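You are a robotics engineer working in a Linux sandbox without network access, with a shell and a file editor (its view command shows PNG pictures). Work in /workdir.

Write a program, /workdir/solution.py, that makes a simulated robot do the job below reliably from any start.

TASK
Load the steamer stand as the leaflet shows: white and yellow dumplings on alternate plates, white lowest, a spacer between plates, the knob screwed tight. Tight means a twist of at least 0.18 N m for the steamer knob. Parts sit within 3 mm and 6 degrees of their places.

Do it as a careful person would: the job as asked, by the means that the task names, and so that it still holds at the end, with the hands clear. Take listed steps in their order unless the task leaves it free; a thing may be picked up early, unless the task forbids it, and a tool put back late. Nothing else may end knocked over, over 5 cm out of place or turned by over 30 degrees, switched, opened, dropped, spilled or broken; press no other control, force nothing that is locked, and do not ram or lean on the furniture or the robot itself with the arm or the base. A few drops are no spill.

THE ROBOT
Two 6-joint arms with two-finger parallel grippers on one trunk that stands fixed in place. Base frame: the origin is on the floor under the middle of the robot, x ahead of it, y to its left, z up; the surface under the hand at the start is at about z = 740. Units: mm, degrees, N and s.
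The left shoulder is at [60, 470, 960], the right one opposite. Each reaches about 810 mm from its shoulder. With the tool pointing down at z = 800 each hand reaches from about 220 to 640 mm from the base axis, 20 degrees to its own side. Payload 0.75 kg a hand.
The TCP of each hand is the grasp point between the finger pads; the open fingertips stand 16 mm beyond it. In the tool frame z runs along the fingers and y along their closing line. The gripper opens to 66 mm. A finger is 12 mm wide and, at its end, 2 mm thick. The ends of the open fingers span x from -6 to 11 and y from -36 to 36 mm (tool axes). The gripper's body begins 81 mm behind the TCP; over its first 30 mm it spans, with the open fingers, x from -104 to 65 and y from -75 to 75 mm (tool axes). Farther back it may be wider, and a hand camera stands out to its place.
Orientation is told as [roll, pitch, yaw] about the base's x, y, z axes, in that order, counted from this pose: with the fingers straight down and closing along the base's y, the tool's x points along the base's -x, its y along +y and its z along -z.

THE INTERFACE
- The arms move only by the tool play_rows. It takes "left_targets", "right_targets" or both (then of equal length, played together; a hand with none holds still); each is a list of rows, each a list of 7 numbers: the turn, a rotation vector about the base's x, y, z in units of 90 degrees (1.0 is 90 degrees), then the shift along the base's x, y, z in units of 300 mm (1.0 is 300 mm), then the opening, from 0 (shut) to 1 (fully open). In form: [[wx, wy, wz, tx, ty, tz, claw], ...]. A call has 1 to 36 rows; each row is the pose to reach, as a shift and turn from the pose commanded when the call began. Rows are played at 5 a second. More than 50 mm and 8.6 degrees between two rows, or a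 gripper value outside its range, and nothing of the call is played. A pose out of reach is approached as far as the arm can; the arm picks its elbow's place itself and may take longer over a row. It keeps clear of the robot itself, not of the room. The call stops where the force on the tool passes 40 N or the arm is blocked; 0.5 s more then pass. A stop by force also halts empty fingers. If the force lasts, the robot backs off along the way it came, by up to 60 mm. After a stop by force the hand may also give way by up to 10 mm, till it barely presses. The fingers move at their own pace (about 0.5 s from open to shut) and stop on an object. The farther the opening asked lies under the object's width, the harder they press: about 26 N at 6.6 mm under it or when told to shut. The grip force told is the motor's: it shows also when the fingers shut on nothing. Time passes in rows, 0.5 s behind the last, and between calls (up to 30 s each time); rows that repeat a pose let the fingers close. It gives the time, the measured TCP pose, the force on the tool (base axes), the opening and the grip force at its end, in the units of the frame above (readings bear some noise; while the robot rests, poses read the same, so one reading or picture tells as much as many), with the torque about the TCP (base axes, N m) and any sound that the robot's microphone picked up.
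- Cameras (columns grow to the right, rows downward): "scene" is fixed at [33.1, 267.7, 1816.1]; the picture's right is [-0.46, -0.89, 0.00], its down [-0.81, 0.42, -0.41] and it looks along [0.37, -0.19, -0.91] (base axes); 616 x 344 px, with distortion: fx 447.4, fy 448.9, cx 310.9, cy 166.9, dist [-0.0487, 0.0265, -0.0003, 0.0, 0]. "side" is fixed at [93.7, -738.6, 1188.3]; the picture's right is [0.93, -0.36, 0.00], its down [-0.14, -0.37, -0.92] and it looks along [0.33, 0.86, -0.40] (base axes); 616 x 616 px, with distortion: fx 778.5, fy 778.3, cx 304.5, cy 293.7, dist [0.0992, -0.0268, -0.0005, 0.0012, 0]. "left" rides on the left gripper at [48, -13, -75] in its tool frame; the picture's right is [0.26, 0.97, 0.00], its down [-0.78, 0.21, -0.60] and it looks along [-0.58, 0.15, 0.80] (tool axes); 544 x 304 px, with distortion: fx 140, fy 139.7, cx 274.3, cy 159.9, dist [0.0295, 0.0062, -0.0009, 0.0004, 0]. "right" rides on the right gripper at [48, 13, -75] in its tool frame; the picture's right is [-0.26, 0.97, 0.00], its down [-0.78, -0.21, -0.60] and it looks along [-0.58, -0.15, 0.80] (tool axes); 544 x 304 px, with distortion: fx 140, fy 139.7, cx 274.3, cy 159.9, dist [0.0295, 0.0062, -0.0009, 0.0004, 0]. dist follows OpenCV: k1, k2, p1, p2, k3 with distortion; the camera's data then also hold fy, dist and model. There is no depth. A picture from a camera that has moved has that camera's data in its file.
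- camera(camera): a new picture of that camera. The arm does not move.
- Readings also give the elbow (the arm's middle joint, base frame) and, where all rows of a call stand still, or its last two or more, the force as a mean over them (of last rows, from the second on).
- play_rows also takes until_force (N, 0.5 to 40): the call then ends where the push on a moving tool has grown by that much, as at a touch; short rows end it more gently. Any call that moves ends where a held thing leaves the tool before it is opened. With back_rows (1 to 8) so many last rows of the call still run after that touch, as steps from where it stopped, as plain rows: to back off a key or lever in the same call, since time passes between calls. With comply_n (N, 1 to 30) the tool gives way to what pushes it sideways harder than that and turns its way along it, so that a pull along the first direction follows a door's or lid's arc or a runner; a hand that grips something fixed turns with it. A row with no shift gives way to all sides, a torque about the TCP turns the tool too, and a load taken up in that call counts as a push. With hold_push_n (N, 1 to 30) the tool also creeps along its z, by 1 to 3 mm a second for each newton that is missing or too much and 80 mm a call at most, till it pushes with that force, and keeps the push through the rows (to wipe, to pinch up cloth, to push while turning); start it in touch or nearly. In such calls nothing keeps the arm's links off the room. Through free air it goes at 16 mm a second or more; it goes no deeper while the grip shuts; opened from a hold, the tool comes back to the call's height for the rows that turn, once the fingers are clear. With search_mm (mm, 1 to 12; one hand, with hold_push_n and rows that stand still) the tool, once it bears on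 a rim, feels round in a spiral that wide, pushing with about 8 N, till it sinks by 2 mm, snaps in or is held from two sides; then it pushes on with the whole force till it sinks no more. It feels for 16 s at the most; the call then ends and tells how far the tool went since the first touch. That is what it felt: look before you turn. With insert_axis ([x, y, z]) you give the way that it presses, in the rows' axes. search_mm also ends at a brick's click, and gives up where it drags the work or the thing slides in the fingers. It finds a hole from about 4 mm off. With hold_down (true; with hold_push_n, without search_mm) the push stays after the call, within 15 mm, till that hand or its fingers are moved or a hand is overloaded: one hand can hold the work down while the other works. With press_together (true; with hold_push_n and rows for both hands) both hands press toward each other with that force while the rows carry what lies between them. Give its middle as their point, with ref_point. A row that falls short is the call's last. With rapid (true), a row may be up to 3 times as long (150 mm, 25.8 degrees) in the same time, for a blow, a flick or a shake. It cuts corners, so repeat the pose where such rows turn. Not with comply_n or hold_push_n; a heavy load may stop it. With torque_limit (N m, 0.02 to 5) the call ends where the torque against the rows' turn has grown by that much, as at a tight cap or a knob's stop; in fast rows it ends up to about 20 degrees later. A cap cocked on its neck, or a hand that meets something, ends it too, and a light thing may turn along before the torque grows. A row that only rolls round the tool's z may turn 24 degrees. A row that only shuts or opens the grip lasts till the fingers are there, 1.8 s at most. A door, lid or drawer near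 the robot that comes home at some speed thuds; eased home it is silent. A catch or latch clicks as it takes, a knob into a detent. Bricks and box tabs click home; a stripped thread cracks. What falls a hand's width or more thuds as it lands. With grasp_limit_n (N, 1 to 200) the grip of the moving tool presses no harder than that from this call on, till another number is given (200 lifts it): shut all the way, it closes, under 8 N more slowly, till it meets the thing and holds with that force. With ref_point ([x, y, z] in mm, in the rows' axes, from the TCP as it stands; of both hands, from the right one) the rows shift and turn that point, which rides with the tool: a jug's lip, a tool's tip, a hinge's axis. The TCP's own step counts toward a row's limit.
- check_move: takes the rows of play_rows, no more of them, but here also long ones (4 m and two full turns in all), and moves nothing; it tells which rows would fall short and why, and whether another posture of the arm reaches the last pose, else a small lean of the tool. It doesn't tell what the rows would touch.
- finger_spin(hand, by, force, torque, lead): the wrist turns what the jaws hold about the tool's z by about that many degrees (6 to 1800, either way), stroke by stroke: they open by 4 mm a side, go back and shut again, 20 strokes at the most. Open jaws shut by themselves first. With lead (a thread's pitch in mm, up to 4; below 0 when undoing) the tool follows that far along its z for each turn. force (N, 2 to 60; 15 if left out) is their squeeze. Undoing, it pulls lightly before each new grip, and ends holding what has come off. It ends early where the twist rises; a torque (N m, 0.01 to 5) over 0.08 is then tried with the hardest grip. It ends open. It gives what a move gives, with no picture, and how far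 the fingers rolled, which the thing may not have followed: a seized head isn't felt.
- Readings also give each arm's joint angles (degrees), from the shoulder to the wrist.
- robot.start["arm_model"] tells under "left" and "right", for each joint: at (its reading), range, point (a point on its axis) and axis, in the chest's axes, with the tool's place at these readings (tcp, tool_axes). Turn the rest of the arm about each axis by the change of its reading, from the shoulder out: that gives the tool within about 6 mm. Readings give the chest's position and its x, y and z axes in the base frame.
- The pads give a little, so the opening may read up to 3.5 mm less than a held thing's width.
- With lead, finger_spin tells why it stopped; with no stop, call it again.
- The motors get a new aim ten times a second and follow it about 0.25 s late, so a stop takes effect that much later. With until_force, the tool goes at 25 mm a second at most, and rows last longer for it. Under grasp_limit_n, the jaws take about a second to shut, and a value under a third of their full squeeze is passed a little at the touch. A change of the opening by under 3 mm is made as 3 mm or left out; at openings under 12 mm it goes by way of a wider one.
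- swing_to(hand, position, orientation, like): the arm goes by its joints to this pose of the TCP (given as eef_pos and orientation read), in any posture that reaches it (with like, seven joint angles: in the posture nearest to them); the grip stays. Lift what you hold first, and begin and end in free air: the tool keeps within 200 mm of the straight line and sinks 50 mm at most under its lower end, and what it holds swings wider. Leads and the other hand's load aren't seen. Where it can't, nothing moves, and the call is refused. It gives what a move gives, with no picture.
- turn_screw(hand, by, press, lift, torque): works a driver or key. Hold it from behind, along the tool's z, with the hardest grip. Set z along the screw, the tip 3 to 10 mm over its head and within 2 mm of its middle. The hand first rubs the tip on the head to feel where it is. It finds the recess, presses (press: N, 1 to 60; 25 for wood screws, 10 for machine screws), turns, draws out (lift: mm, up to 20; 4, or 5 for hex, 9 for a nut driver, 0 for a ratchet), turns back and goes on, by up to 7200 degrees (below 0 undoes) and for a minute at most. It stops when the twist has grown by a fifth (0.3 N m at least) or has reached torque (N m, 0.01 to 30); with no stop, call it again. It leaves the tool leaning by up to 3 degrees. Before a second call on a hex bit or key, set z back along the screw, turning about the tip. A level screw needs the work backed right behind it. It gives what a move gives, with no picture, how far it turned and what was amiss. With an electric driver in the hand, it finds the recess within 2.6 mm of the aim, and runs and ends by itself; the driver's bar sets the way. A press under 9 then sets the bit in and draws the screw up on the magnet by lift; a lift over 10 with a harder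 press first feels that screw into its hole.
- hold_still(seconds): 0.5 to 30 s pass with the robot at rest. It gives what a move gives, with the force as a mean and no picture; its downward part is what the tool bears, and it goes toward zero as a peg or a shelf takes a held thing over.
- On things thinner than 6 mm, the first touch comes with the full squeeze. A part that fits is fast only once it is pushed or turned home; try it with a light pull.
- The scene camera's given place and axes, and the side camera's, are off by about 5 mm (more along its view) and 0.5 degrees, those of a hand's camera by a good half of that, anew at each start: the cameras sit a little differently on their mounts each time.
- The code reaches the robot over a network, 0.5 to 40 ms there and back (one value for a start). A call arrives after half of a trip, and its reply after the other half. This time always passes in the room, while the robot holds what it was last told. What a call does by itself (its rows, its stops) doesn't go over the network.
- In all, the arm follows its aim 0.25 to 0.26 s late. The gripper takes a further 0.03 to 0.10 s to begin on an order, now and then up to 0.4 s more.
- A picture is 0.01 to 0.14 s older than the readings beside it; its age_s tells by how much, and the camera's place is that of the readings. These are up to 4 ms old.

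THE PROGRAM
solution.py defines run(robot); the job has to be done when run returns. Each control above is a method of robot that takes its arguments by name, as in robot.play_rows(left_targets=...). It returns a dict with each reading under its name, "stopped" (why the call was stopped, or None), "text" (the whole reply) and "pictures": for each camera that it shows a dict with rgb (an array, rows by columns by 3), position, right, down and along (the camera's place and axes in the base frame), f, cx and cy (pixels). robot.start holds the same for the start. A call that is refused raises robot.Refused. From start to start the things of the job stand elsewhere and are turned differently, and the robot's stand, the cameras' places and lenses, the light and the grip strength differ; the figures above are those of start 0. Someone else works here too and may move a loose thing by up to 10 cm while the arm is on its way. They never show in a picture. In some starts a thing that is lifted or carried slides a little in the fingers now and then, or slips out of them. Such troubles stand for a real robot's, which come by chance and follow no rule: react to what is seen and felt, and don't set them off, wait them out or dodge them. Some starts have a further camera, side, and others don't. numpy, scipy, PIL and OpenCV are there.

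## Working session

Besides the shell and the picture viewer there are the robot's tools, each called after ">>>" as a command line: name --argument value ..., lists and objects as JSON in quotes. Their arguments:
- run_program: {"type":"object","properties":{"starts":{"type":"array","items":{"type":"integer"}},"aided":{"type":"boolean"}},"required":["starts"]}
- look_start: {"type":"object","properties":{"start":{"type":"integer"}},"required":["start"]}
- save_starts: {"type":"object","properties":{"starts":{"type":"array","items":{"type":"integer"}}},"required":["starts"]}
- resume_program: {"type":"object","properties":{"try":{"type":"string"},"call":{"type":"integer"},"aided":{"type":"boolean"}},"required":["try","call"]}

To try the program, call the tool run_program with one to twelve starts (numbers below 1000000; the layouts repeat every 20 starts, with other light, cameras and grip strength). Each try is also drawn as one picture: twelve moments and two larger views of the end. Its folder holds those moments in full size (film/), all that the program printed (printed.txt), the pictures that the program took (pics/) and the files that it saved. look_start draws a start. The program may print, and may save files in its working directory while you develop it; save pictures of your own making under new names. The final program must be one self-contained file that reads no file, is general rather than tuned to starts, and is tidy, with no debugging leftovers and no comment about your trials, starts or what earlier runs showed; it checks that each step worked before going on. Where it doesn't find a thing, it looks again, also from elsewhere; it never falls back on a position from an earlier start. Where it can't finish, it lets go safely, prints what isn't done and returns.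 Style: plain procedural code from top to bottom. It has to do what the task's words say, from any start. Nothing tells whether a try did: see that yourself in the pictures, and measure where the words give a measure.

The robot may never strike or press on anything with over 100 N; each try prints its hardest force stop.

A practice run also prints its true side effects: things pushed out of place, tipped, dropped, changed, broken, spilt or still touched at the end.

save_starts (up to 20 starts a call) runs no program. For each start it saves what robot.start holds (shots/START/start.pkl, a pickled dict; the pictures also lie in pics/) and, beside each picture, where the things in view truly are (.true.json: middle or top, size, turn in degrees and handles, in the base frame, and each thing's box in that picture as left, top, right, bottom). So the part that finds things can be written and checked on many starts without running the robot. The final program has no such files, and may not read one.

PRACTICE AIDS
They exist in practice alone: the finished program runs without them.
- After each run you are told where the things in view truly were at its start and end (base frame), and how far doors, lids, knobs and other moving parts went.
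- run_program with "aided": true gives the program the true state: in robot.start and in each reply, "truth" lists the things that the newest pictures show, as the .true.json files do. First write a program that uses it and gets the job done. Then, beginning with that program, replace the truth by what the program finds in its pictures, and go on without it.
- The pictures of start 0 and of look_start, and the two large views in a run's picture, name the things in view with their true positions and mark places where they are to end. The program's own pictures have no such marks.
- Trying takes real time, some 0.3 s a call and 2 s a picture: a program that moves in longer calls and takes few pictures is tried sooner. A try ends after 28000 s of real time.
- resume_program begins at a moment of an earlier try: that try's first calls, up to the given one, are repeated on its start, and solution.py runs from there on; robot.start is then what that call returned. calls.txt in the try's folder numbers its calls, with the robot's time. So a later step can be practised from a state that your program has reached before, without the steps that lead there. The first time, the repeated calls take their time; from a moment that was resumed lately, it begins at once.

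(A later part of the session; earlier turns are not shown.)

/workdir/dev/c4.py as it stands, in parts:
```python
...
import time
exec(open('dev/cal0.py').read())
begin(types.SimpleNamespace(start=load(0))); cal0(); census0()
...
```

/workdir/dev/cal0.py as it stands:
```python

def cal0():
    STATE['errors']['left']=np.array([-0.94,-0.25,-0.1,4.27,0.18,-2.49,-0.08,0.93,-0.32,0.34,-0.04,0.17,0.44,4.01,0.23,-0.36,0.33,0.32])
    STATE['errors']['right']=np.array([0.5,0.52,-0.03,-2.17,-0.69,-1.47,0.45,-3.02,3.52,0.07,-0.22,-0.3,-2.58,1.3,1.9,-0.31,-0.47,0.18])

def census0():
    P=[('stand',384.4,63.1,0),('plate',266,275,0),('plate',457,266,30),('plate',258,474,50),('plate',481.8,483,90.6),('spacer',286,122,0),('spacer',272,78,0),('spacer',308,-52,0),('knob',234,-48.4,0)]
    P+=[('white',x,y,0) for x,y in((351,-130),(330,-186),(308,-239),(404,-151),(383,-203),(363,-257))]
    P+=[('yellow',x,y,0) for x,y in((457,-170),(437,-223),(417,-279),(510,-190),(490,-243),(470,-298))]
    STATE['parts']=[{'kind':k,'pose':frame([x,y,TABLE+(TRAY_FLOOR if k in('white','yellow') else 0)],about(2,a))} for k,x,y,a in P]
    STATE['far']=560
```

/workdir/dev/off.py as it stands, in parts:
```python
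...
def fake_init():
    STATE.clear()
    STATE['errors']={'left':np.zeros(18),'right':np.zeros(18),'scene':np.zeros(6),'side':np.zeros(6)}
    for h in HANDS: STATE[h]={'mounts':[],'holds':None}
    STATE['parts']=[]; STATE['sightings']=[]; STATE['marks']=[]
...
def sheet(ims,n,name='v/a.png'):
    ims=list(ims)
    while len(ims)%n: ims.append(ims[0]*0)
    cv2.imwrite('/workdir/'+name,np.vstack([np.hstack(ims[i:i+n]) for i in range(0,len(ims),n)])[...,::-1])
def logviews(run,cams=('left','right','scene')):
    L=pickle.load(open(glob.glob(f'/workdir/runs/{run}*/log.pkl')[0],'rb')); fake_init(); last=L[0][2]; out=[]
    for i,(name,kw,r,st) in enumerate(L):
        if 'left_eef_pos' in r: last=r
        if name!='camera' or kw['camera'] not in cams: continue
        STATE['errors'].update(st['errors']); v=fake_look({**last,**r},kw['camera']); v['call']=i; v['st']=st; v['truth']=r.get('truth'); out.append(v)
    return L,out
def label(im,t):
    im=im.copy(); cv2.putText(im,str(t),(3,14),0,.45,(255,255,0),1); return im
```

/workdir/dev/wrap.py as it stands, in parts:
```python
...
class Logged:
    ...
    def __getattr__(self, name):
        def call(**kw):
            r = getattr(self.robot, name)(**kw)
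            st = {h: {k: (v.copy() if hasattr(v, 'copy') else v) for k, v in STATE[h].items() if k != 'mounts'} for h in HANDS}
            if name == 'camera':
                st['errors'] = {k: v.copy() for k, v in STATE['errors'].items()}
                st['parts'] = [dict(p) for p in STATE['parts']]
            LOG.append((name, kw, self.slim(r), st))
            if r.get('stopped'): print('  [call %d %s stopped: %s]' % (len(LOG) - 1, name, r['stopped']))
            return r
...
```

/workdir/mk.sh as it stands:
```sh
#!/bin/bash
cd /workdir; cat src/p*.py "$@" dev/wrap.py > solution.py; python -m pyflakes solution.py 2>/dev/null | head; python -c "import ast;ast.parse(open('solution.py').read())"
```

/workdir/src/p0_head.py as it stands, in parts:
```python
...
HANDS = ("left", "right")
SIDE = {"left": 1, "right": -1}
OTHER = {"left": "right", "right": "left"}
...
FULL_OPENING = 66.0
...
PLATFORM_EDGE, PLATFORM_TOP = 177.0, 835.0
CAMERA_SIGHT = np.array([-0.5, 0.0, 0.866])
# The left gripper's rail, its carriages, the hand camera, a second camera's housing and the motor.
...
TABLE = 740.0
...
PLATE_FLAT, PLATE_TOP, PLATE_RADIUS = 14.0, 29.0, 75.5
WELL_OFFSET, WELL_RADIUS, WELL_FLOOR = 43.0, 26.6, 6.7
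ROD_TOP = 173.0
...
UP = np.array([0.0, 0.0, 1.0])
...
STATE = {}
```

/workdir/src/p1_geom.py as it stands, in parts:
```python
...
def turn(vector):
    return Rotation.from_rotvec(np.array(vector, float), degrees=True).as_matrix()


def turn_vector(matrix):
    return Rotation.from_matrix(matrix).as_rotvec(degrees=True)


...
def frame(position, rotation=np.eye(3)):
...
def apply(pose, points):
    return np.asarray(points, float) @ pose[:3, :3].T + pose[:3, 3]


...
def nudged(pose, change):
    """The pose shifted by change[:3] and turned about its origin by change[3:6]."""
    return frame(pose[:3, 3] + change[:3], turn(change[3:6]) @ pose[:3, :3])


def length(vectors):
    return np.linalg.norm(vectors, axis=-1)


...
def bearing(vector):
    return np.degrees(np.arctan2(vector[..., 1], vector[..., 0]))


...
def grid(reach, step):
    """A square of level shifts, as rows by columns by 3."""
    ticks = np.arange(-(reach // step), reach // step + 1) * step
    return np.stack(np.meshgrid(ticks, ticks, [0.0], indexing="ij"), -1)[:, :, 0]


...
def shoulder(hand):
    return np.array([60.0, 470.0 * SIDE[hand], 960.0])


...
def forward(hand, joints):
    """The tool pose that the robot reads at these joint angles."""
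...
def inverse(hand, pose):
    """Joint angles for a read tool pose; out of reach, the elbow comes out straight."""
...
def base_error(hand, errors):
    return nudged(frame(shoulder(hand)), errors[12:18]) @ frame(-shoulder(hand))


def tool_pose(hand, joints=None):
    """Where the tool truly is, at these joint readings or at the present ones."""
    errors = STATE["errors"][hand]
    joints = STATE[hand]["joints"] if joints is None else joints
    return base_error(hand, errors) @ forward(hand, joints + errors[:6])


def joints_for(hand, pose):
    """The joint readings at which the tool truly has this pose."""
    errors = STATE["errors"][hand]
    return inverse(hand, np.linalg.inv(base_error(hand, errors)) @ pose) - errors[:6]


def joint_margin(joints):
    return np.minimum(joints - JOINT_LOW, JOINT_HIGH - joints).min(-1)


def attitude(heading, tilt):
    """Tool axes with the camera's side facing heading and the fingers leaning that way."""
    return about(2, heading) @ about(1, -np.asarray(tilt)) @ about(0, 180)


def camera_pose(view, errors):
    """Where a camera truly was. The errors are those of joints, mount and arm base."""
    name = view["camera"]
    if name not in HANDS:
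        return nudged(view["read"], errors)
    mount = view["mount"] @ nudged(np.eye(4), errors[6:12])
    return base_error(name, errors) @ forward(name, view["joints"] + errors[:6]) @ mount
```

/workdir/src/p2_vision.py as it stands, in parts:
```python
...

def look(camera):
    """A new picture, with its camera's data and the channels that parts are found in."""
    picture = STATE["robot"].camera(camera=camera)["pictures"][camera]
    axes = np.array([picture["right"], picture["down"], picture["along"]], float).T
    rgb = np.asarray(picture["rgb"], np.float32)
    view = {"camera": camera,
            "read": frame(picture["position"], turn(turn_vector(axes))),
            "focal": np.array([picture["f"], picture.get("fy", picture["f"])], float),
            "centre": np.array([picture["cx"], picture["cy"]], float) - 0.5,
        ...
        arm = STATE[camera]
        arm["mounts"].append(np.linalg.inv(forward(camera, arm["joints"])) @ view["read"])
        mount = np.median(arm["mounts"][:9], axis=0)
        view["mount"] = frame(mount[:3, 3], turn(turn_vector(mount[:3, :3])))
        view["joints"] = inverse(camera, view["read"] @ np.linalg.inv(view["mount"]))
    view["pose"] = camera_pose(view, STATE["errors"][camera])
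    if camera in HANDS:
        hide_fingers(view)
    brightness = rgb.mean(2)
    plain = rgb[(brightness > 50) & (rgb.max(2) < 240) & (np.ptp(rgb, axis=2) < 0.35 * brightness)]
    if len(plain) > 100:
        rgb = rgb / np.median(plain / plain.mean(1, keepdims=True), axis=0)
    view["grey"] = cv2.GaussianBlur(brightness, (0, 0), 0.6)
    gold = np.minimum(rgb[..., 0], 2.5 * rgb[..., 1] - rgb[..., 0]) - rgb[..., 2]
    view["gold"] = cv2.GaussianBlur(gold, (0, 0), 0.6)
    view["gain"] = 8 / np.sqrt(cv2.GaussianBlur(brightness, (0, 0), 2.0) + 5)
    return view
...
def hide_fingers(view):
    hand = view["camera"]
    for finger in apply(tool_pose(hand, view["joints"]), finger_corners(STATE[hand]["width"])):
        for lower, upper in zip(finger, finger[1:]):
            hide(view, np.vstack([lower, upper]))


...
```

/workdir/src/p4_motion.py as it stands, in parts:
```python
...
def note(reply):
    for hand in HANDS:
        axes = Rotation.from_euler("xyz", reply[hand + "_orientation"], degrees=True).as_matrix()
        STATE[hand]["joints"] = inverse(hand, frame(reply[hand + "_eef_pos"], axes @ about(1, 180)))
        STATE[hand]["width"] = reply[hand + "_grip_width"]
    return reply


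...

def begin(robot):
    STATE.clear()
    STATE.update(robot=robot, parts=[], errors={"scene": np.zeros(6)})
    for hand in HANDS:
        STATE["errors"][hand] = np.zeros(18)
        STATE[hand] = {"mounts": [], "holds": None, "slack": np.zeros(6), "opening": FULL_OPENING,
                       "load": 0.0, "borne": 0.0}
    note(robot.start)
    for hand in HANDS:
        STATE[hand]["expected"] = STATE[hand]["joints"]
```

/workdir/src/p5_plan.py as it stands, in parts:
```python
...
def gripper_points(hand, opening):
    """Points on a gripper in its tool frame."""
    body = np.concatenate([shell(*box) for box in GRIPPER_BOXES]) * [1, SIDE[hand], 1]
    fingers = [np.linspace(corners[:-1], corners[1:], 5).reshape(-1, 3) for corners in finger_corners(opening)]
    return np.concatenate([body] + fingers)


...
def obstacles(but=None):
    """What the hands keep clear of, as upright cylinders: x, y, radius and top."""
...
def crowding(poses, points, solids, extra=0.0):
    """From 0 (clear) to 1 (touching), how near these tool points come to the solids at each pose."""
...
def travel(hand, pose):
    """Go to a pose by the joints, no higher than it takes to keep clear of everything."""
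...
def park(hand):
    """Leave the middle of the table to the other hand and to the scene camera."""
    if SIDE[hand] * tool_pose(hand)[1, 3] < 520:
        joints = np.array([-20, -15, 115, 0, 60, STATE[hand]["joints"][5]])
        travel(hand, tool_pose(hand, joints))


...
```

View /workdir/runs/008_start0/film.png

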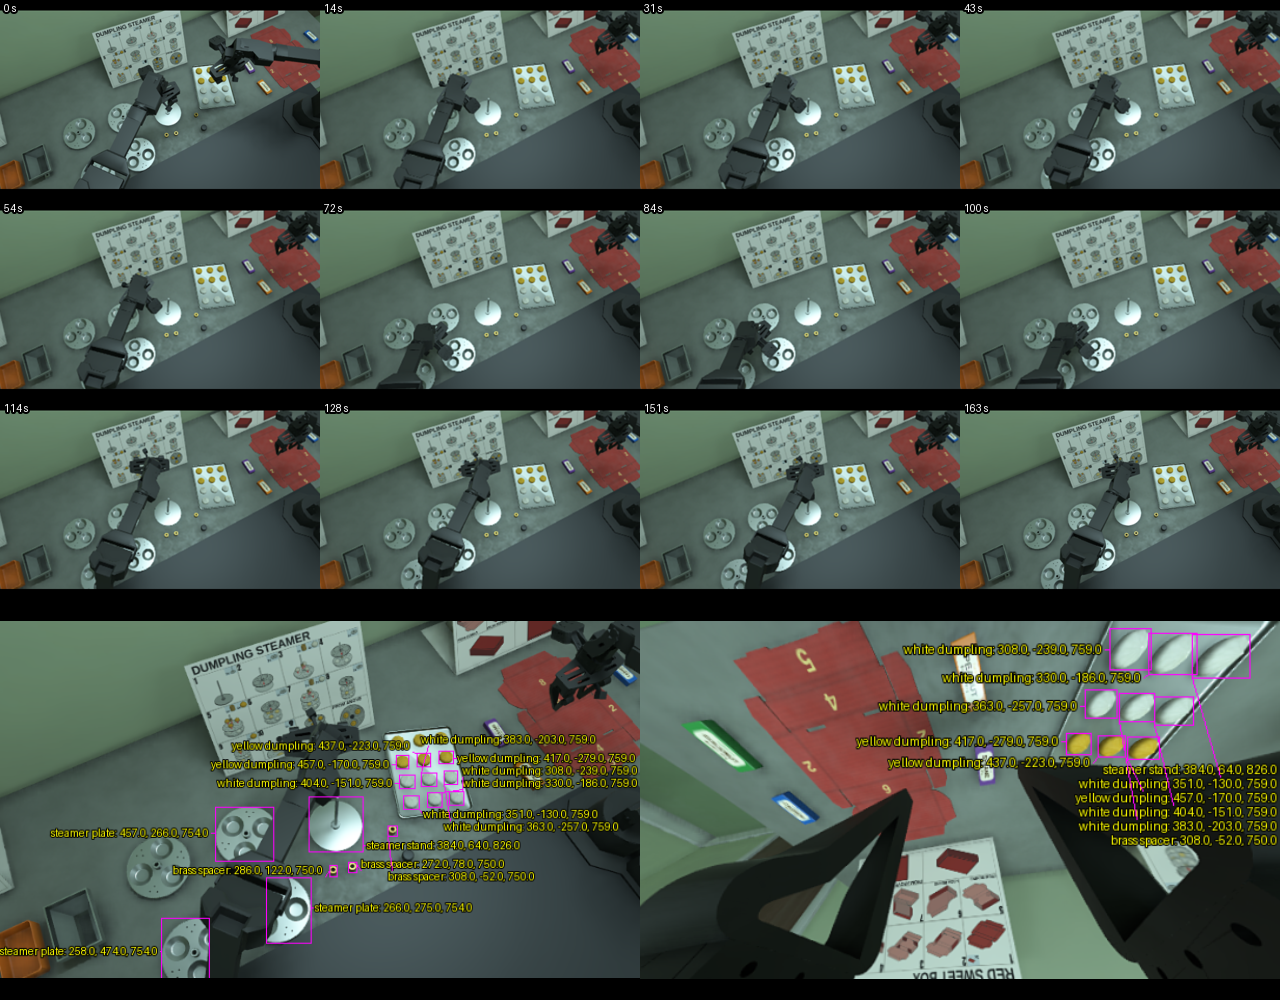

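```bash
cd /workdir && python - <<'E'
import re
def sub(f,a,b):
    s=open(f).read(); assert a in s,(f,a); open(f,'w').write(s.replace(a,b))
sub('src/p1_geom.py','''def camera_pose(view, errors):
    """Where a camera truly was. The errors are those of joints, mount and arm base."""
    name = view["camera"]
    if name not in HANDS:
        return nudged(view["read"], errors)
    mount = view["mount"] @ nudged(np.eye(4), errors[6:12])
    return base_error(name, errors) @ forward(name, view["joints"] + errors[:6]) @ mount
''','''def camera_pose(view, errors):
    """Where a hand's camera truly was. The errors are those of joints, mount and arm base."""
    mount = view["mount"] @ nudged(np.eye(4), errors[6:12])
    return base_error(view["hand"], errors) @ forward(view["hand"], view["joints"] + errors[:6]) @ mount
''')
s=open('src/p2_vision.py').read()
i=s.index('def look(camera):'); j=s.index('    brightness = rgb.mean(2)')
s=s[:i]+'''def look(hand):
    """A new picture from a hand, with its camera's data and the channels that parts are found in."""
    arm = STATE[hand]
    picture = STATE["robot"].camera(camera=hand)["pictures"][hand]
    axes = np.array([picture["right"], picture["down"], picture["along"]], float).T
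    read = frame(picture["position"], turn(turn_vector(axes)))
    arm["mounts"].append(np.linalg.inv(forward(hand, arm["joints"])) @ read)
    mount = np.median(arm["mounts"][:9], axis=0)
    mount[:3, :3] = turn(turn_vector(mount[:3, :3]))
    rgb = np.asarray(picture["rgb"], np.float32)
    view = {"hand": hand, "mount": mount, "joints": inverse(hand, read @ np.linalg.inv(mount)),
            "focal": np.array([picture["f"], picture.get("fy", picture["f"])], float),
            "centre": np.array([picture["cx"], picture["cy"]], float) - 0.5,
            "distortion": np.array(picture.get("dist", np.zeros(5)), float),
            "free": np.pad(np.ones(np.subtract(rgb.shape[:2], 4), np.float32), 2)}
    view["pose"] = camera_pose(view, arm["errors"])
    hide_fingers(view)
'''+s[j:]
s=s.replace('hand = view["camera"]','hand = view["hand"]')
open('src/p2_vision.py','w').write(s)
sub('src/p1_geom.py','STATE["errors"][hand]','STATE[hand]["errors"]')
s=open('src/p4_motion.py').read()
i=s.index('def begin(robot):')
s=s[:i]+'''def begin(robot):
    STATE.clear()
    STATE.update(robot=robot, parts=[], far=FIRST_REACH)
    for hand in HANDS:
        STATE[hand] = {"errors": np.zeros(18), "mounts": [], "slack": np.zeros(6), "holds": None,
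                       "opening": FULL_OPENING, "load": 0.0, "borne": 0.0}
    note(robot.start)
    for hand in HANDS:
        STATE[hand]["expected"] = STATE[hand]["joints"]
'''
open('src/p4_motion.py','w').write(s)
sub('src/p0_head.py','CAMERA_SIGHT =','FIRST_REACH = 520.0  # how far ahead the hands go before the parts are found\n# How far joint angles, camera mount and arm base may be off their readings.\nERROR_SPREAD = np.array([1, 1, 1, 4, 3, 3, 3, 3, 3, 0.5, 0.5, 0.5, 3, 3, 3, 0.6, 0.6, 0.6])\nCAMERA_SIGHT =')
sub('src/p0_head.py','43.0, 26.6, 6.7','43.0, 26.6, 3.4')
sub('src/p5_plan.py','''    """Leave the middle of the table to the other hand and to the scene camera."""
    if SIDE[hand] * tool_pose(hand)[1, 3] < 520:
        joints = np.array([-20, -15, 115, 0, 60, STATE[hand]["joints"][5]])
        travel(hand, tool_pose(hand, joints))
''','''    """Leave the middle of the table to the other hand, and keep it in view."""
    if abs(STATE[hand]["joints"] - PARKED).max() > 5:
        travel(hand, tool_pose(hand, PARKED))


def overlook(hand, spot, turned=0, tilt=30, height=230):
    """A picture from above a spot, or from as near to there as the hand gets."""
    park(OTHER[hand])
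    STATE[hand]["opening"] = FULL_OPENING
    shifts = grid(400, 20).reshape(-1, 3)
    places = np.r_[spot[:2], TABLE + height] + np.vstack([shifts + rise * UP for rise in (0, 40, 80)])
    places = places[np.argsort(length(places - np.r_[spot[:2], TABLE + height]))]
    poses = frame(places, attitude(bearing(places - shoulder(hand)) + SIDE[hand] * turned, tilt))
    points, solids = gripper_points(hand, FULL_OPENING), obstacles()
    for pose in poses[joint_margin(joints_for(hand, poses)) > 4]:
        if crowding([pose], points, solids, 15)[0] < 0.05:
            travel(hand, pose)
            break
    return look(hand)
''')
sub('src/p0_head.py','SAG =','PARKED = np.array([5, -15, 115, 0, 75, 10])\nSAG =')
sub('dev/wrap.py',"""                st['errors'] = {k: v.copy() for k, v in STATE['errors'].items()}\n""","")
sub('dev/cal0.py',"STATE['errors']['left']","STATE['left']['errors']"); sub('dev/cal0.py',"STATE['errors']['right']","STATE['right']['errors']")
sub('dev/off.py',"""    STATE['errors']={'left':np.zeros(18),'right':np.zeros(18),'scene':np.zeros(6),'side':np.zeros(6)}
    for h in HANDS: STATE[h]={'mounts':[],'holds':None}""","""    for h in HANDS: STATE[h]={'mounts':[],'holds':None,'errors':np.zeros(18)}""")
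sub('dev/off.py',"STATE['errors'].update(st['errors']); v=","[STATE[h].update(errors=st[h]['errors']) for h in HANDS]; v=")
sub('dev/off.py',"cams=('left','right','scene')","cams=('left','right')")
E
cat > dev/e10.py <<'E'

SWEEP = [(400, 60, 0, 30), (350, 30, 60, 30), (380, 200, 120, 15), (430, 380, 60, 30),
         (400, 400, -50, 30), (400, 250, -120, 15), (380, 100, -60, 30)]
def run(robot):
    begin(robot)
    T=robot.start['truth']
    K={'stand':86,'plate':14,'white':15.5,'yellow':15.5,'spacer':10}
    P=[{'kind':k,'pose':frame(np.array(t['centre'])-K[k]*UP)} for t in T for k in K if k in t['name']]
    for hand in HANDS:
        for x,y,turned,tilt in SWEEP: overlook(hand,(x,SIDE[hand]*y),turned,tilt)
    STATE['parts']=P; STATE['far']=max(p['pose'][0,3] for p in P)+60
    st=[p for p in P if p['kind']=='stand'][0]
    for hand,k in (('right','white'),('left','plate')):
        c=[p for p in P if p['kind']==k]
        overlook(hand,st['pose'][:3,3],0,35,215)
        overlook(hand,c[1]['pose'][:3,3],0,35,80)
        overlook(hand,c[0]['pose'][:3,3],90,5,80)
        overlook(hand,c[0]['pose'][:3,3],-90,5,80)
    park('left'); look('left'); look('right')
E
./mk.sh dev/e10.py; cat > dev/d2.py <<'E'
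from off import *
fake_init()
for h in HANDS:
    T=forward(h,PARKED*1.); print(T[:3,3],bearing(T[:3,0]))
    s=SIDE[h]; cam=T@frame([48,-13*s,-75],np.array([[.26*s,.97,0],[-.78,.21*s,-.6],[-.58,.15*s,.8]]).T)
    for p in ([330,-150,745],[480,-150,850],[380,64,745],[480,64,850]):
        l=apply(np.linalg.inv(cam),p); print(p,140*l[:2]/l[2])
E
python dev/d2.py
```

```text
[ 351.73  444.48 1014.21] -174.9625769540893
[330, -150, 745] [-467.   -313.97]
[480, -150, 850] [-470.3  -149.72]
[380, 64, 745] [-210.93 -159.39]
[480, 64, 850] [-250.89  -82.77]
[ 351.73 -444.48 1014.21] 174.9625769540893
[330, -150, 745] [ 162.9  -176.65]
[480, -150, 850] [184.94 -62.65]
[380, 64, 745] [ 316.5  -202.35]
[480, 64, 850] [ 370.56 -119.29]
```

```bash
cd /workdir && cat > dev/d2.py <<'E'
from off import *
fake_init()
for q in ([10,-12,105,0,80,r] for r in (-120,-90,-60,-30,30,60,90,120,150)):
  for h in ['right']:
    T=forward(h,np.array(q,float)); print(q,T[:3,3],round(bearing(T[:3,0])),end=' ')
    s=SIDE[h]; cam=T@frame([48,-13*s,-75],np.array([[.26*s,.97,0],[-.78,.21*s,-.6],[-.58,.15*s,.8]]).T)
    for p in ([330,-150,745],[480,-150,850],[380,64,745],[400,30,850]):
        l=apply(np.linalg.inv(cam),p); print((140*l[:2]/l[2]).round(),end='')
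    print()
E
python dev/d2.py
```

```text
[10, -12, 105, 0, 80, -120] [ 375.06 -414.45 1051.96] -50 [-11.   8.][-66.   9.][-40.  36.][-53.  52.]
[10, -12, 105, 0, 80, -90] [ 375.06 -414.45 1051.96] -80 [29.  3.][-19.  25.][16. 40.][10. 58.]
[10, -12, 105, 0, 80, -60] [ 375.06 -414.45 1051.96] -110 [ 68. -18.][27. 23.][73. 25.][73. 46.]
[10, -12, 105, 0, 80, -30] [ 375.06 -414.45 1051.96] -140 [104. -63.][74.  4.][138. -18.][149.   6.]
[10, -12, 105, 0, 80, 30] [ 375.06 -414.45 1051.96] 160 [ 110. -243.][ 166. -131.][ 308. -363.][ 454. -423.]
[10, -12, 105, 0, 80, 60] [ 375.06 -414.45 1051.96] 130 [  27. -321.][ 174. -286.][ 295. -953.][ 1127. -2744.]
[10, -12, 105, 0, 80, 90] [ 375.06 -414.45 1051.96] 100 [ -79. -291.][  73. -454.][ -161. -1226.][  8333. 103150.]
[10, -12, 105, 0, 80, 120] [ 375.06 -414.45 1051.96] 70 [-128. -188.][-106. -429.][-336. -549.][ -770. -1278.]
[10, -12, 105, 0, 80, 150] [ 375.06 -414.45 1051.96] 40 [-120.  -96.][-180. -250.][-255. -190.][-372. -261.]
```

View /workdir/start0/pics/000_right.png

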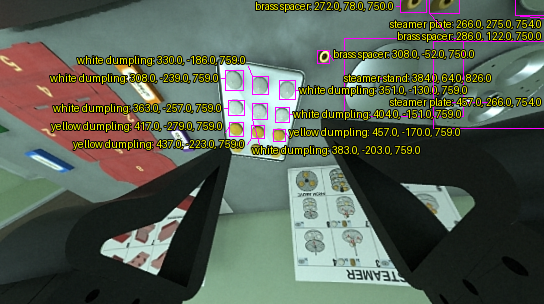

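```bash
cd /workdir && sed -i 's/^PARKED = .*/PARKED = np.array([10, -5, 105, 0, 80, -20])/' src/p0_head.py && python - <<'E'
s=open('dev/e10.py').read()
i=s.index('SWEEP ='); j=s.index('def run')
s=s[:i]+'''SWEEP = [(400, 60, 20, 30), (380, 200, 70, 30), (380, 380, 120, 15), (380, 200, 180, 0),
         (350, 30, 230, 15), (400, 100, 290, 30), (430, 350, 340, 30)]
'''+s[j:]
s=s.replace(",0,35,215",",340,35,215").replace(",0,35,80",",340,35,80").replace(",90,5,80",",270,5,80").replace(",-90,5,80",",90,5,80")
open('dev/e10.py','w').write(s)
E
./mk.sh dev/e10.py
```

```text
(no output)
```

>>> run_program --starts '[1,2,9,10,11,17,4,6]' --aided true

```text
start 1: the program ran to its end; ended at 94 s after 51 calls; force stops 0; side effects: none; picture: runs/015_start1/film.png
truly, at the start (base frame, mm): steamer stand middle [471.0, 15.0, 826.0], turned -74.0 degrees; steamer plate middle [308.0, 213.0, 754.0], turned -86.0 degrees; white dumpling middle [326.0, -209.0, 759.0], turned 31.0 degrees; white dumpling middle [332.0, -268.0, 759.0], turned 57.0 degrees; white dumpling middle [337.0, -325.0, 759.0], turned -45.0 degrees; brass spacer middle [324.0, -8.0, 750.0], turned -126.0 degrees; steamer plate middle [508.0, 229.0, 754.0], turned -71.0 degrees; yellow dumpling middle [438.0, -196.0, 759.0], turned 9.0 degrees; yellow dumpling middle [445.0, -253.0, 759.0], turned -150.0 degrees; yellow dumpling middle [452.0, -311.0, 759.0], turned 129.0 degrees; brass spacer middle [278.0, 60.0, 750.0], turned -67.0 degrees; steamer plate middle [316.0, 405.0, 754.0], turned -40.0 degrees; white dumpling middle [382.0, -203.0, 759.0], turned -115.0 degrees; white dumpling middle [388.0, -259.0, 759.0], turned 19.0 degrees; white dumpling middle [394.0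, -316.0, 759.0], turned 59.0 degrees; brass spacer middle [269.0, 20.0, 750.0], turned -89.0 degrees
truly, at the end (base frame, mm): steamer stand middle [471.0, 15.0, 826.0], turned -74.0 degrees; steamer plate middle [308.0, 213.0, 754.0], turned -86.0 degrees; white dumpling middle [326.0, -209.0, 759.0], turned 31.0 degrees; white dumpling middle [332.0, -268.0, 759.0], turned 57.0 degrees; white dumpling middle [337.0, -325.0, 759.0], turned -45.0 degrees; brass spacer middle [324.0, -8.0, 750.0], turned -126.0 degrees; steamer plate middle [508.0, 229.0, 754.0], turned -71.0 degrees; yellow dumpling middle [438.0, -196.0, 759.0], turned 9.0 degrees; yellow dumpling middle [445.0, -253.0, 759.0], turned -150.0 degrees; yellow dumpling middle [452.0, -311.0, 759.0], turned 129.0 degrees; brass spacer middle [278.0, 60.0, 750.0], turned -67.0 degrees; steamer plate middle [316.0, 405.0, 754.0], turned -40.0 degrees; white dumpling middle [382.0, -203.0, 759.0], turned -115.0 degrees; white dumpling middle [388.0, -259.0, 759.0], turned 19.0 degrees; white dumpling middle [394.0, -316.0, 759.0], turned 59.0 degrees; brass spacer middle [269.0, 20.0, 750.0], turned -89.0 degrees
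calls 52 pics 24 cpu 3

start 2: the program ran to its end; ended at 92 s after 51 calls; force stops 0; side effects: none; picture: runs/015_start2/film.png
truly, at the start (base frame, mm): steamer stand middle [516.0, 1.0, 826.0], turned -98.0 degrees; steamer plate middle [366.0, 225.0, 754.0], turned -90.0 degrees; white dumpling middle [351.0, -174.0, 759.0], turned 19.0 degrees; white dumpling middle [345.0, -233.0, 759.0], turned 46.0 degrees; white dumpling middle [338.0, -290.0, 759.0], turned -57.0 degrees; brass spacer middle [285.0, 110.0, 750.0], turned -59.0 degrees; steamer plate middle [569.0, 211.0, 754.0], turned -72.0 degrees; yellow dumpling middle [463.0, -185.0, 759.0], turned -3.0 degrees; yellow dumpling middle [458.0, -241.0, 759.0], turned -162.0 degrees; yellow dumpling middle [453.0, -300.0, 759.0], turned 117.0 degrees; brass spacer middle [358.0, 76.0, 750.0], turned -88.0 degrees; steamer plate middle [366.0, 405.0, 754.0], turned -40.0 degrees; white dumpling middle [407.0, -180.0, 759.0], turned -127.0 degrees; white dumpling middle [401.0, -236.0, 759.0], turned 7.0 degrees; white dumpling middle [395.0, -293.0, 759.0], turned 47.0 degrees; brass spacer middle [393.0, -90.0, 750.0], turned 170.0 degrees
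truly, at the end (base frame, mm): steamer stand middle [516.0, 1.0, 826.0], turned -98.0 degrees; steamer plate middle [366.0, 225.0, 754.0], turned -90.0 degrees; white dumpling middle [351.0, -174.0, 759.0], turned 19.0 degrees; white dumpling middle [345.0, -233.0, 759.0], turned 46.0 degrees; white dumpling middle [338.0, -290.0, 759.0], turned -57.0 degrees; brass spacer middle [285.0, 110.0, 750.0], turned -59.0 degrees; steamer plate middle [569.0, 211.0, 754.0], turned -72.0 degrees; yellow dumpling middle [463.0, -185.0, 759.0], turned -3.0 degrees; yellow dumpling middle [458.0, -241.0, 759.0], turned -162.0 degrees; yellow dumpling middle [453.0, -300.0, 759.0], turned 117.0 degrees; brass spacer middle [358.0, 76.0, 750.0], turned -88.0 degrees; steamer plate middle [366.0, 405.0, 754.0], turned -40.0 degrees; white dumpling middle [407.0, -180.0, 759.0], turned -127.0 degrees; white dumpling middle [401.0, -236.0, 759.0], turned 7.0 degrees; white dumpling middle [395.0, -293.0, 759.0], turned 47.0 degrees; brass spacer middle [393.0, -90.0, 750.0], turned 170.0 degrees
calls 52 pics 24 cpu 3

start 9: the program ran to its end; ended at 91 s after 51 calls; force stops 0; side effects: none; picture: runs/015_start9/film.png
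truly, at the start (base frame, mm): steamer stand middle [419.0, -40.0, 826.0], turned -98.0 degrees; steamer plate middle [308.0, 171.0, 754.0], turned -93.0 degrees; white dumpling middle [363.0, -259.0, 759.0], turned 14.0 degrees; white dumpling middle [352.0, -318.0, 759.0], turned 40.0 degrees; white dumpling middle [340.0, -373.0, 759.0], turned -62.0 degrees; brass spacer middle [245.0, 15.0, 750.0], turned -65.0 degrees; steamer plate middle [498.0, 175.0, 754.0], turned -65.0 degrees; yellow dumpling middle [474.0, -280.0, 759.0], turned -8.0 degrees; yellow dumpling middle [464.0, -335.0, 759.0], turned -167.0 degrees; yellow dumpling middle [454.0, -393.0, 759.0], turned 112.0 degrees; brass spacer middle [311.0, -24.0, 750.0], turned -105.0 degrees; steamer plate middle [316.0, 354.0, 754.0], turned -37.0 degrees; white dumpling middle [419.0, -270.0, 759.0], turned -132.0 degrees; white dumpling middle [408.0, -325.0, 759.0], turned 2.0 degrees; white dumpling middle [397.0, -381.0, 759.0], turned 42.0 degrees; brass spacer middle [340.0, -149.0, 750.0], turned 95.0 degrees
truly, at the end (base frame, mm): steamer stand middle [419.0, -40.0, 826.0], turned -98.0 degrees; steamer plate middle [308.0, 171.0, 754.0], turned -93.0 degrees; white dumpling middle [363.0, -259.0, 759.0], turned 14.0 degrees; white dumpling middle [352.0, -318.0, 759.0], turned 40.0 degrees; white dumpling middle [340.0, -373.0, 759.0], turned -62.0 degrees; brass spacer middle [245.0, 15.0, 750.0], turned -65.0 degrees; steamer plate middle [498.0, 175.0, 754.0], turned -65.0 degrees; yellow dumpling middle [474.0, -280.0, 759.0], turned -8.0 degrees; yellow dumpling middle [464.0, -335.0, 759.0], turned -167.0 degrees; yellow dumpling middle [454.0, -393.0, 759.0], turned 112.0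 degrees; brass spacer middle [311.0, -24.0, 750.0], turned -105.0 degrees; steamer plate middle [316.0, 354.0, 754.0], turned -37.0 degrees; white dumpling middle [419.0, -270.0, 759.0], turned -132.0 degrees; white dumpling middle [408.0, -325.0, 759.0], turned 2.0 degrees; white dumpling middle [397.0, -381.0, 759.0], turned 42.0 degrees; brass spacer middle [340.0, -149.0, 750.0], turned 95.0 degrees
calls 52 pics 24 cpu 3

start 10: the program ran to its end; ended at 91 s after 51 calls; force stops 0; side effects: none; picture: runs/015_start10/film.png
truly, at the start (base frame, mm): steamer stand middle [572.0, 56.0, 826.0], turned -89.0 degrees; steamer plate middle [416.0, 275.0, 754.0], turned -90.0 degrees; white dumpling middle [498.0, -120.0, 759.0], turned 15.0 degrees; white dumpling middle [487.0, -179.0, 759.0], turned 41.0 degrees; white dumpling middle [475.0, -234.0, 759.0], turned -62.0 degrees; brass spacer middle [339.0, 162.0, 750.0], turned -101.0 degrees; steamer plate middle [605.0, 241.0, 754.0], turned -66.0 degrees; yellow dumpling middle [609.0, -140.0, 759.0], turned -7.0 degrees; yellow dumpling middle [599.0, -196.0, 759.0], turned -167.0 degrees; yellow dumpling middle [589.0, -254.0, 759.0], turned 113.0 degrees; brass spacer middle [441.0, 122.0, 750.0], turned -91.0 degrees; steamer plate middle [413.0, 476.0, 754.0], turned -38.0 degrees; white dumpling middle [553.0, -131.0, 759.0], turned -132.0 degrees; white dumpling middle [542.0, -186.0, 759.0], turned 2.0 degrees; white dumpling middle [532.0, -242.0, 759.0], turned 42.0 degrees; brass spacer middle [368.0, 96.0, 750.0], turned -101.0 degrees
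truly, at the end (base frame, mm): steamer stand middle [572.0, 56.0, 826.0], turned -89.0 degrees; steamer plate middle [416.0, 275.0, 754.0], turned -90.0 degrees; white dumpling middle [498.0, -120.0, 759.0], turned 15.0 degrees; white dumpling middle [487.0, -179.0, 759.0], turned 41.0 degrees; white dumpling middle [475.0, -234.0, 759.0], turned -62.0 degrees; brass spacer middle [339.0, 162.0, 750.0], turned -101.0 degrees; steamer plate middle [605.0, 241.0, 754.0], turned -66.0 degrees; yellow dumpling middle [609.0, -140.0, 759.0], turned -7.0 degrees; yellow dumpling middle [599.0, -196.0, 759.0], turned -167.0 degrees; yellow dumpling middle [589.0, -254.0, 759.0], turned 113.0 degrees; brass spacer middle [441.0, 122.0, 750.0], turned -91.0 degrees; steamer plate middle [413.0, 476.0, 754.0], turned -38.0 degrees; white dumpling middle [553.0, -131.0, 759.0], turned -132.0 degrees; white dumpling middle [542.0, -186.0, 759.0], turned 2.0 degrees; white dumpling middle [532.0, -242.0, 759.0], turned 42.0 degrees; brass spacer middle [368.0, 96.0, 750.0], turned -101.0 degrees
calls 52 pics 24 cpu 3

start 11: the program ran to its end; ended at 90 s after 50 calls; force stops 0; side effects: none; picture: runs/015_start11/film.png
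truly, at the start (base frame, mm): steamer stand middle [503.0, -145.0, 826.0], turned -86.0 degrees; steamer plate middle [366.0, 75.0, 754.0], turned -90.0 degrees; white dumpling middle [343.0, -408.0, 759.0], turned 48.0 degrees; white dumpling middle [366.0, -463.0, 759.0], turned 74.0 degrees; white dumpling middle [387.0, -516.0, 759.0], turned -28.0 degrees; brass spacer middle [301.0, -42.0, 750.0], turned -150.0 degrees; steamer plate middle [593.0, 59.0, 754.0], turned -82.0 degrees; yellow dumpling middle [447.0, -364.0, 759.0], turned 26.0 degrees; yellow dumpling middle [469.0, -416.0, 759.0], turned -134.0 degrees; yellow dumpling middle [493.0, -470.0, 759.0], turned 146.0 degrees; brass spacer middle [428.0, -34.0, 750.0], turned -73.0 degrees; steamer plate middle [362.0, 267.0, 754.0], turned -40.0 degrees; white dumpling middle [395.0, -386.0, 759.0], turned -99.0 degrees; white dumpling middle [416.0, -439.0, 759.0], turned 36.0 degrees; white dumpling middle [438.0, -492.0, 759.0], turned 75.0 degrees; brass spacer middle [330.0, -170.0, 750.0], turned -3.0 degrees
truly, at the end (base frame, mm): steamer stand middle [503.0, -145.0, 826.0], turned -86.0 degrees; steamer plate middle [366.0, 75.0, 754.0], turned -90.0 degrees; white dumpling middle [343.0, -408.0, 759.0], turned 48.0 degrees; white dumpling middle [366.0, -463.0, 759.0], turned 74.0 degrees; white dumpling middle [387.0, -516.0, 759.0], turned -28.0 degrees; brass spacer middle [301.0, -42.0, 750.0], turned -150.0 degrees; steamer plate middle [593.0, 59.0, 754.0], turned -82.0 degrees; yellow dumpling middle [447.0, -364.0, 759.0], turned 26.0 degrees; yellow dumpling middle [469.0, -416.0, 759.0], turned -134.0 degrees; yellow dumpling middle [493.0, -470.0, 759.0], turned 146.0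 degrees; brass spacer middle [428.0, -34.0, 750.0], turned -73.0 degrees; steamer plate middle [362.0, 267.0, 754.0], turned -40.0 degrees; white dumpling middle [395.0, -386.0, 759.0], turned -99.0 degrees; white dumpling middle [416.0, -439.0, 759.0], turned 36.0 degrees; white dumpling middle [438.0, -492.0, 759.0], turned 75.0 degrees; brass spacer middle [330.0, -170.0, 750.0], turned -3.0 degrees
calls 51 pics 24 cpu 3

start 17: the program ran to its end; ended at 91 s after 51 calls; force stops 0; side effects: none; picture: runs/015_start17/film.png
truly, at the start (base frame, mm): steamer stand middle [566.0, -9.0, 826.0], turned -89.0 degrees; steamer plate middle [416.0, 175.0, 754.0], turned -90.0 degrees; white dumpling middle [478.0, -149.0, 759.0], turned 27.0 degrees; white dumpling middle [480.0, -209.0, 759.0], turned 53.0 degrees; white dumpling middle [481.0, -265.0, 759.0], turned -49.0 degrees; brass spacer middle [462.0, -64.0, 750.0], turned -65.0 degrees; steamer plate middle [594.0, 171.0, 754.0], turned -70.0 degrees; yellow dumpling middle [591.0, -145.0, 759.0], turned 5.0 degrees; yellow dumpling middle [593.0, -201.0, 759.0], turned -155.0 degrees; yellow dumpling middle [596.0, -260.0, 759.0], turned 125.0 degrees; brass spacer middle [359.0, 19.0, 750.0], turned -61.0 degrees; steamer plate middle [416.0, 355.0, 754.0], turned -40.0 degrees; white dumpling middle [535.0, -148.0, 759.0], turned -119.0 degrees; white dumpling middle [536.0, -204.0, 759.0], turned 15.0 degrees; white dumpling middle [538.0, -261.0, 759.0], turned 55.0 degrees; brass spacer middle [452.0, 25.0, 750.0], turned -125.0 degrees
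truly, at the end (base frame, mm): steamer stand middle [566.0, -9.0, 826.0], turned -89.0 degrees; steamer plate middle [416.0, 175.0, 754.0], turned -90.0 degrees; white dumpling middle [478.0, -149.0, 759.0], turned 27.0 degrees; white dumpling middle [480.0, -209.0, 759.0], turned 53.0 degrees; white dumpling middle [481.0, -265.0, 759.0], turned -49.0 degrees; brass spacer middle [462.0, -64.0, 750.0], turned -65.0 degrees; steamer plate middle [594.0, 171.0, 754.0], turned -70.0 degrees; yellow dumpling middle [591.0, -145.0, 759.0], turned 5.0 degrees; yellow dumpling middle [593.0, -201.0, 759.0], turned -155.0 degrees; yellow dumpling middle [596.0, -260.0, 759.0], turned 125.0 degrees; brass spacer middle [359.0, 19.0, 750.0], turned -61.0 degrees; steamer plate middle [416.0, 355.0, 754.0], turned -40.0 degrees; white dumpling middle [535.0, -148.0, 759.0], turned -119.0 degrees; white dumpling middle [536.0, -204.0, 759.0], turned 15.0 degrees; white dumpling middle [538.0, -261.0, 759.0], turned 55.0 degrees; brass spacer middle [452.0, 25.0, 750.0], turned -125.0 degrees
calls 52 pics 24 cpu 3

start 4: the program ran to its end; ended at 91 s after 51 calls; force stops 0; side effects: none; picture: runs/015_start4/film.png
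truly, at the start (base frame, mm): steamer stand middle [448.0, -59.0, 826.0], turned -116.0 degrees; steamer plate middle [316.0, 175.0, 754.0], turned -90.0 degrees; white dumpling middle [341.0, -274.0, 759.0], turned 29.0 degrees; white dumpling middle [345.0, -334.0, 759.0], turned 55.0 degrees; white dumpling middle [348.0, -391.0, 759.0], turned -47.0 degrees; brass spacer middle [264.0, 66.0, 750.0], turned -61.0 degrees; steamer plate middle [527.0, 185.0, 754.0], turned -82.0 degrees; yellow dumpling middle [453.0, -266.0, 759.0], turned 7.0 degrees; yellow dumpling middle [458.0, -322.0, 759.0], turned -152.0 degrees; yellow dumpling middle [463.0, -381.0, 759.0], turned 127.0 degrees; brass spacer middle [254.0, 2.0, 750.0], turned -88.0 degrees; steamer plate middle [316.0, 355.0, 754.0], turned -40.0 degrees; white dumpling middle [397.0, -271.0, 759.0], turned -117.0 degrees; white dumpling middle [401.0, -327.0, 759.0], turned 17.0 degrees; white dumpling middle [405.0, -384.0, 759.0], turned 57.0 degrees; brass spacer middle [236.0, -40.0, 750.0], turned -65.0 degrees
truly, at the end (base frame, mm): steamer stand middle [448.0, -59.0, 826.0], turned -116.0 degrees; steamer plate middle [316.0, 175.0, 754.0], turned -90.0 degrees; white dumpling middle [341.0, -274.0, 759.0], turned 29.0 degrees; white dumpling middle [345.0, -334.0, 759.0], turned 55.0 degrees; white dumpling middle [348.0, -391.0, 759.0], turned -47.0 degrees; brass spacer middle [264.0, 66.0, 750.0], turned -61.0 degrees; steamer plate middle [527.0, 185.0, 754.0], turned -82.0 degrees; yellow dumpling middle [453.0, -266.0, 759.0], turned 7.0 degrees; yellow dumpling middle [458.0, -322.0, 759.0], turned -152.0 degrees; yellow dumpling middle [463.0, -381.0, 759.0], turned 127.0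 degrees; brass spacer middle [254.0, 2.0, 750.0], turned -88.0 degrees; steamer plate middle [316.0, 355.0, 754.0], turned -40.0 degrees; white dumpling middle [397.0, -271.0, 759.0], turned -117.0 degrees; white dumpling middle [401.0, -327.0, 759.0], turned 17.0 degrees; white dumpling middle [405.0, -384.0, 759.0], turned 57.0 degrees; brass spacer middle [236.0, -40.0, 750.0], turned -65.0 degrees
calls 52 pics 24 cpu 3

start 6: the program ran to its end; ended at 90 s after 50 calls; force stops 0; side effects: none; picture: runs/015_start6/film.png
truly, at the start (base frame, mm): steamer stand middle [546.0, -39.0, 826.0], turned -70.0 degrees; steamer plate middle [416.0, 175.0, 754.0], turned -90.0 degrees; white dumpling middle [446.0, -287.0, 759.0], turned 51.0 degrees; white dumpling middle [472.0, -341.0, 759.0], turned 77.0 degrees; white dumpling middle [495.0, -393.0, 759.0], turned -25.0 degrees; brass spacer middle [333.0, 16.0, 750.0], turned -99.0 degrees; steamer plate middle [598.0, 175.0, 754.0], turned -65.0 degrees; yellow dumpling middle [548.0, -238.0, 759.0], turned 29.0 degrees; yellow dumpling middle [572.0, -289.0, 759.0], turned -131.0 degrees; yellow dumpling middle [599.0, -341.0, 759.0], turned 149.0 degrees; brass spacer middle [431.0, -49.0, 750.0], turned -63.0 degrees; steamer plate middle [411.0, 383.0, 754.0], turned -44.0 degrees; white dumpling middle [497.0, -263.0, 759.0], turned -96.0 degrees; white dumpling middle [521.0, -314.0, 759.0], turned 39.0 degrees; white dumpling middle [546.0, -366.0, 759.0], turned 78.0 degrees; brass spacer middle [396.0, 35.0, 750.0], turned -111.0 degrees
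truly, at the end (base frame, mm): steamer stand middle [546.0, -39.0, 826.0], turned -70.0 degrees; steamer plate middle [416.0, 175.0, 754.0], turned -90.0 degrees; white dumpling middle [446.0, -287.0, 759.0], turned 51.0 degrees; white dumpling middle [472.0, -341.0, 759.0], turned 77.0 degrees; white dumpling middle [495.0, -393.0, 759.0], turned -25.0 degrees; brass spacer middle [333.0, 16.0, 750.0], turned -99.0 degrees; steamer plate middle [598.0, 175.0, 754.0], turned -65.0 degrees; yellow dumpling middle [548.0, -238.0, 759.0], turned 29.0 degrees; yellow dumpling middle [572.0, -289.0, 759.0], turned -131.0 degrees; yellow dumpling middle [599.0, -341.0, 759.0], turned 149.0 degrees; brass spacer middle [431.0, -49.0, 750.0], turned -63.0 degrees; steamer plate middle [411.0, 383.0, 754.0], turned -44.0 degrees; white dumpling middle [497.0, -263.0, 759.0], turned -96.0 degrees; white dumpling middle [521.0, -314.0, 759.0], turned 39.0 degrees; white dumpling middle [546.0, -366.0, 759.0], turned 78.0 degrees; brass spacer middle [396.0, 35.0, 750.0], turned -111.0 degrees
calls 51 pics 24 cpu 3
```

```bash
ls /workdir/runs
```

```text
002_start1
003_start0
004_start0
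005_start0
006_start0
007_start0
008_start0
009_start0
010_start0
011_start0
012_start0
013_start0
014_start0
015_start1
015_start10
015_start11
015_start17
015_start2
015_start4
015_start6
015_start9
```

```bash
cd /workdir && cat > dev/d3.py <<'E'
from off import *
ims=[]
for s in (1,2,9,10,11,17,4,6):
    L,V=logviews(f'015_start{s}/../015_start{s}/.') if 0 else logviews(f'015_start{s}')
    ims+= [label(V[i]['raw'],f'{s}:{i}') for i in (0,8,15)]
sheet(ims,3)
E
sed -i "s#glob.glob(f'/workdir/runs/{run}\*/log.pkl')\[0\]#sorted(glob.glob(f'/workdir/runs/{run}*/log.pkl'),key=len)[0]#" dev/off.py; python dev/d3.py
```

```text
(no output)
```

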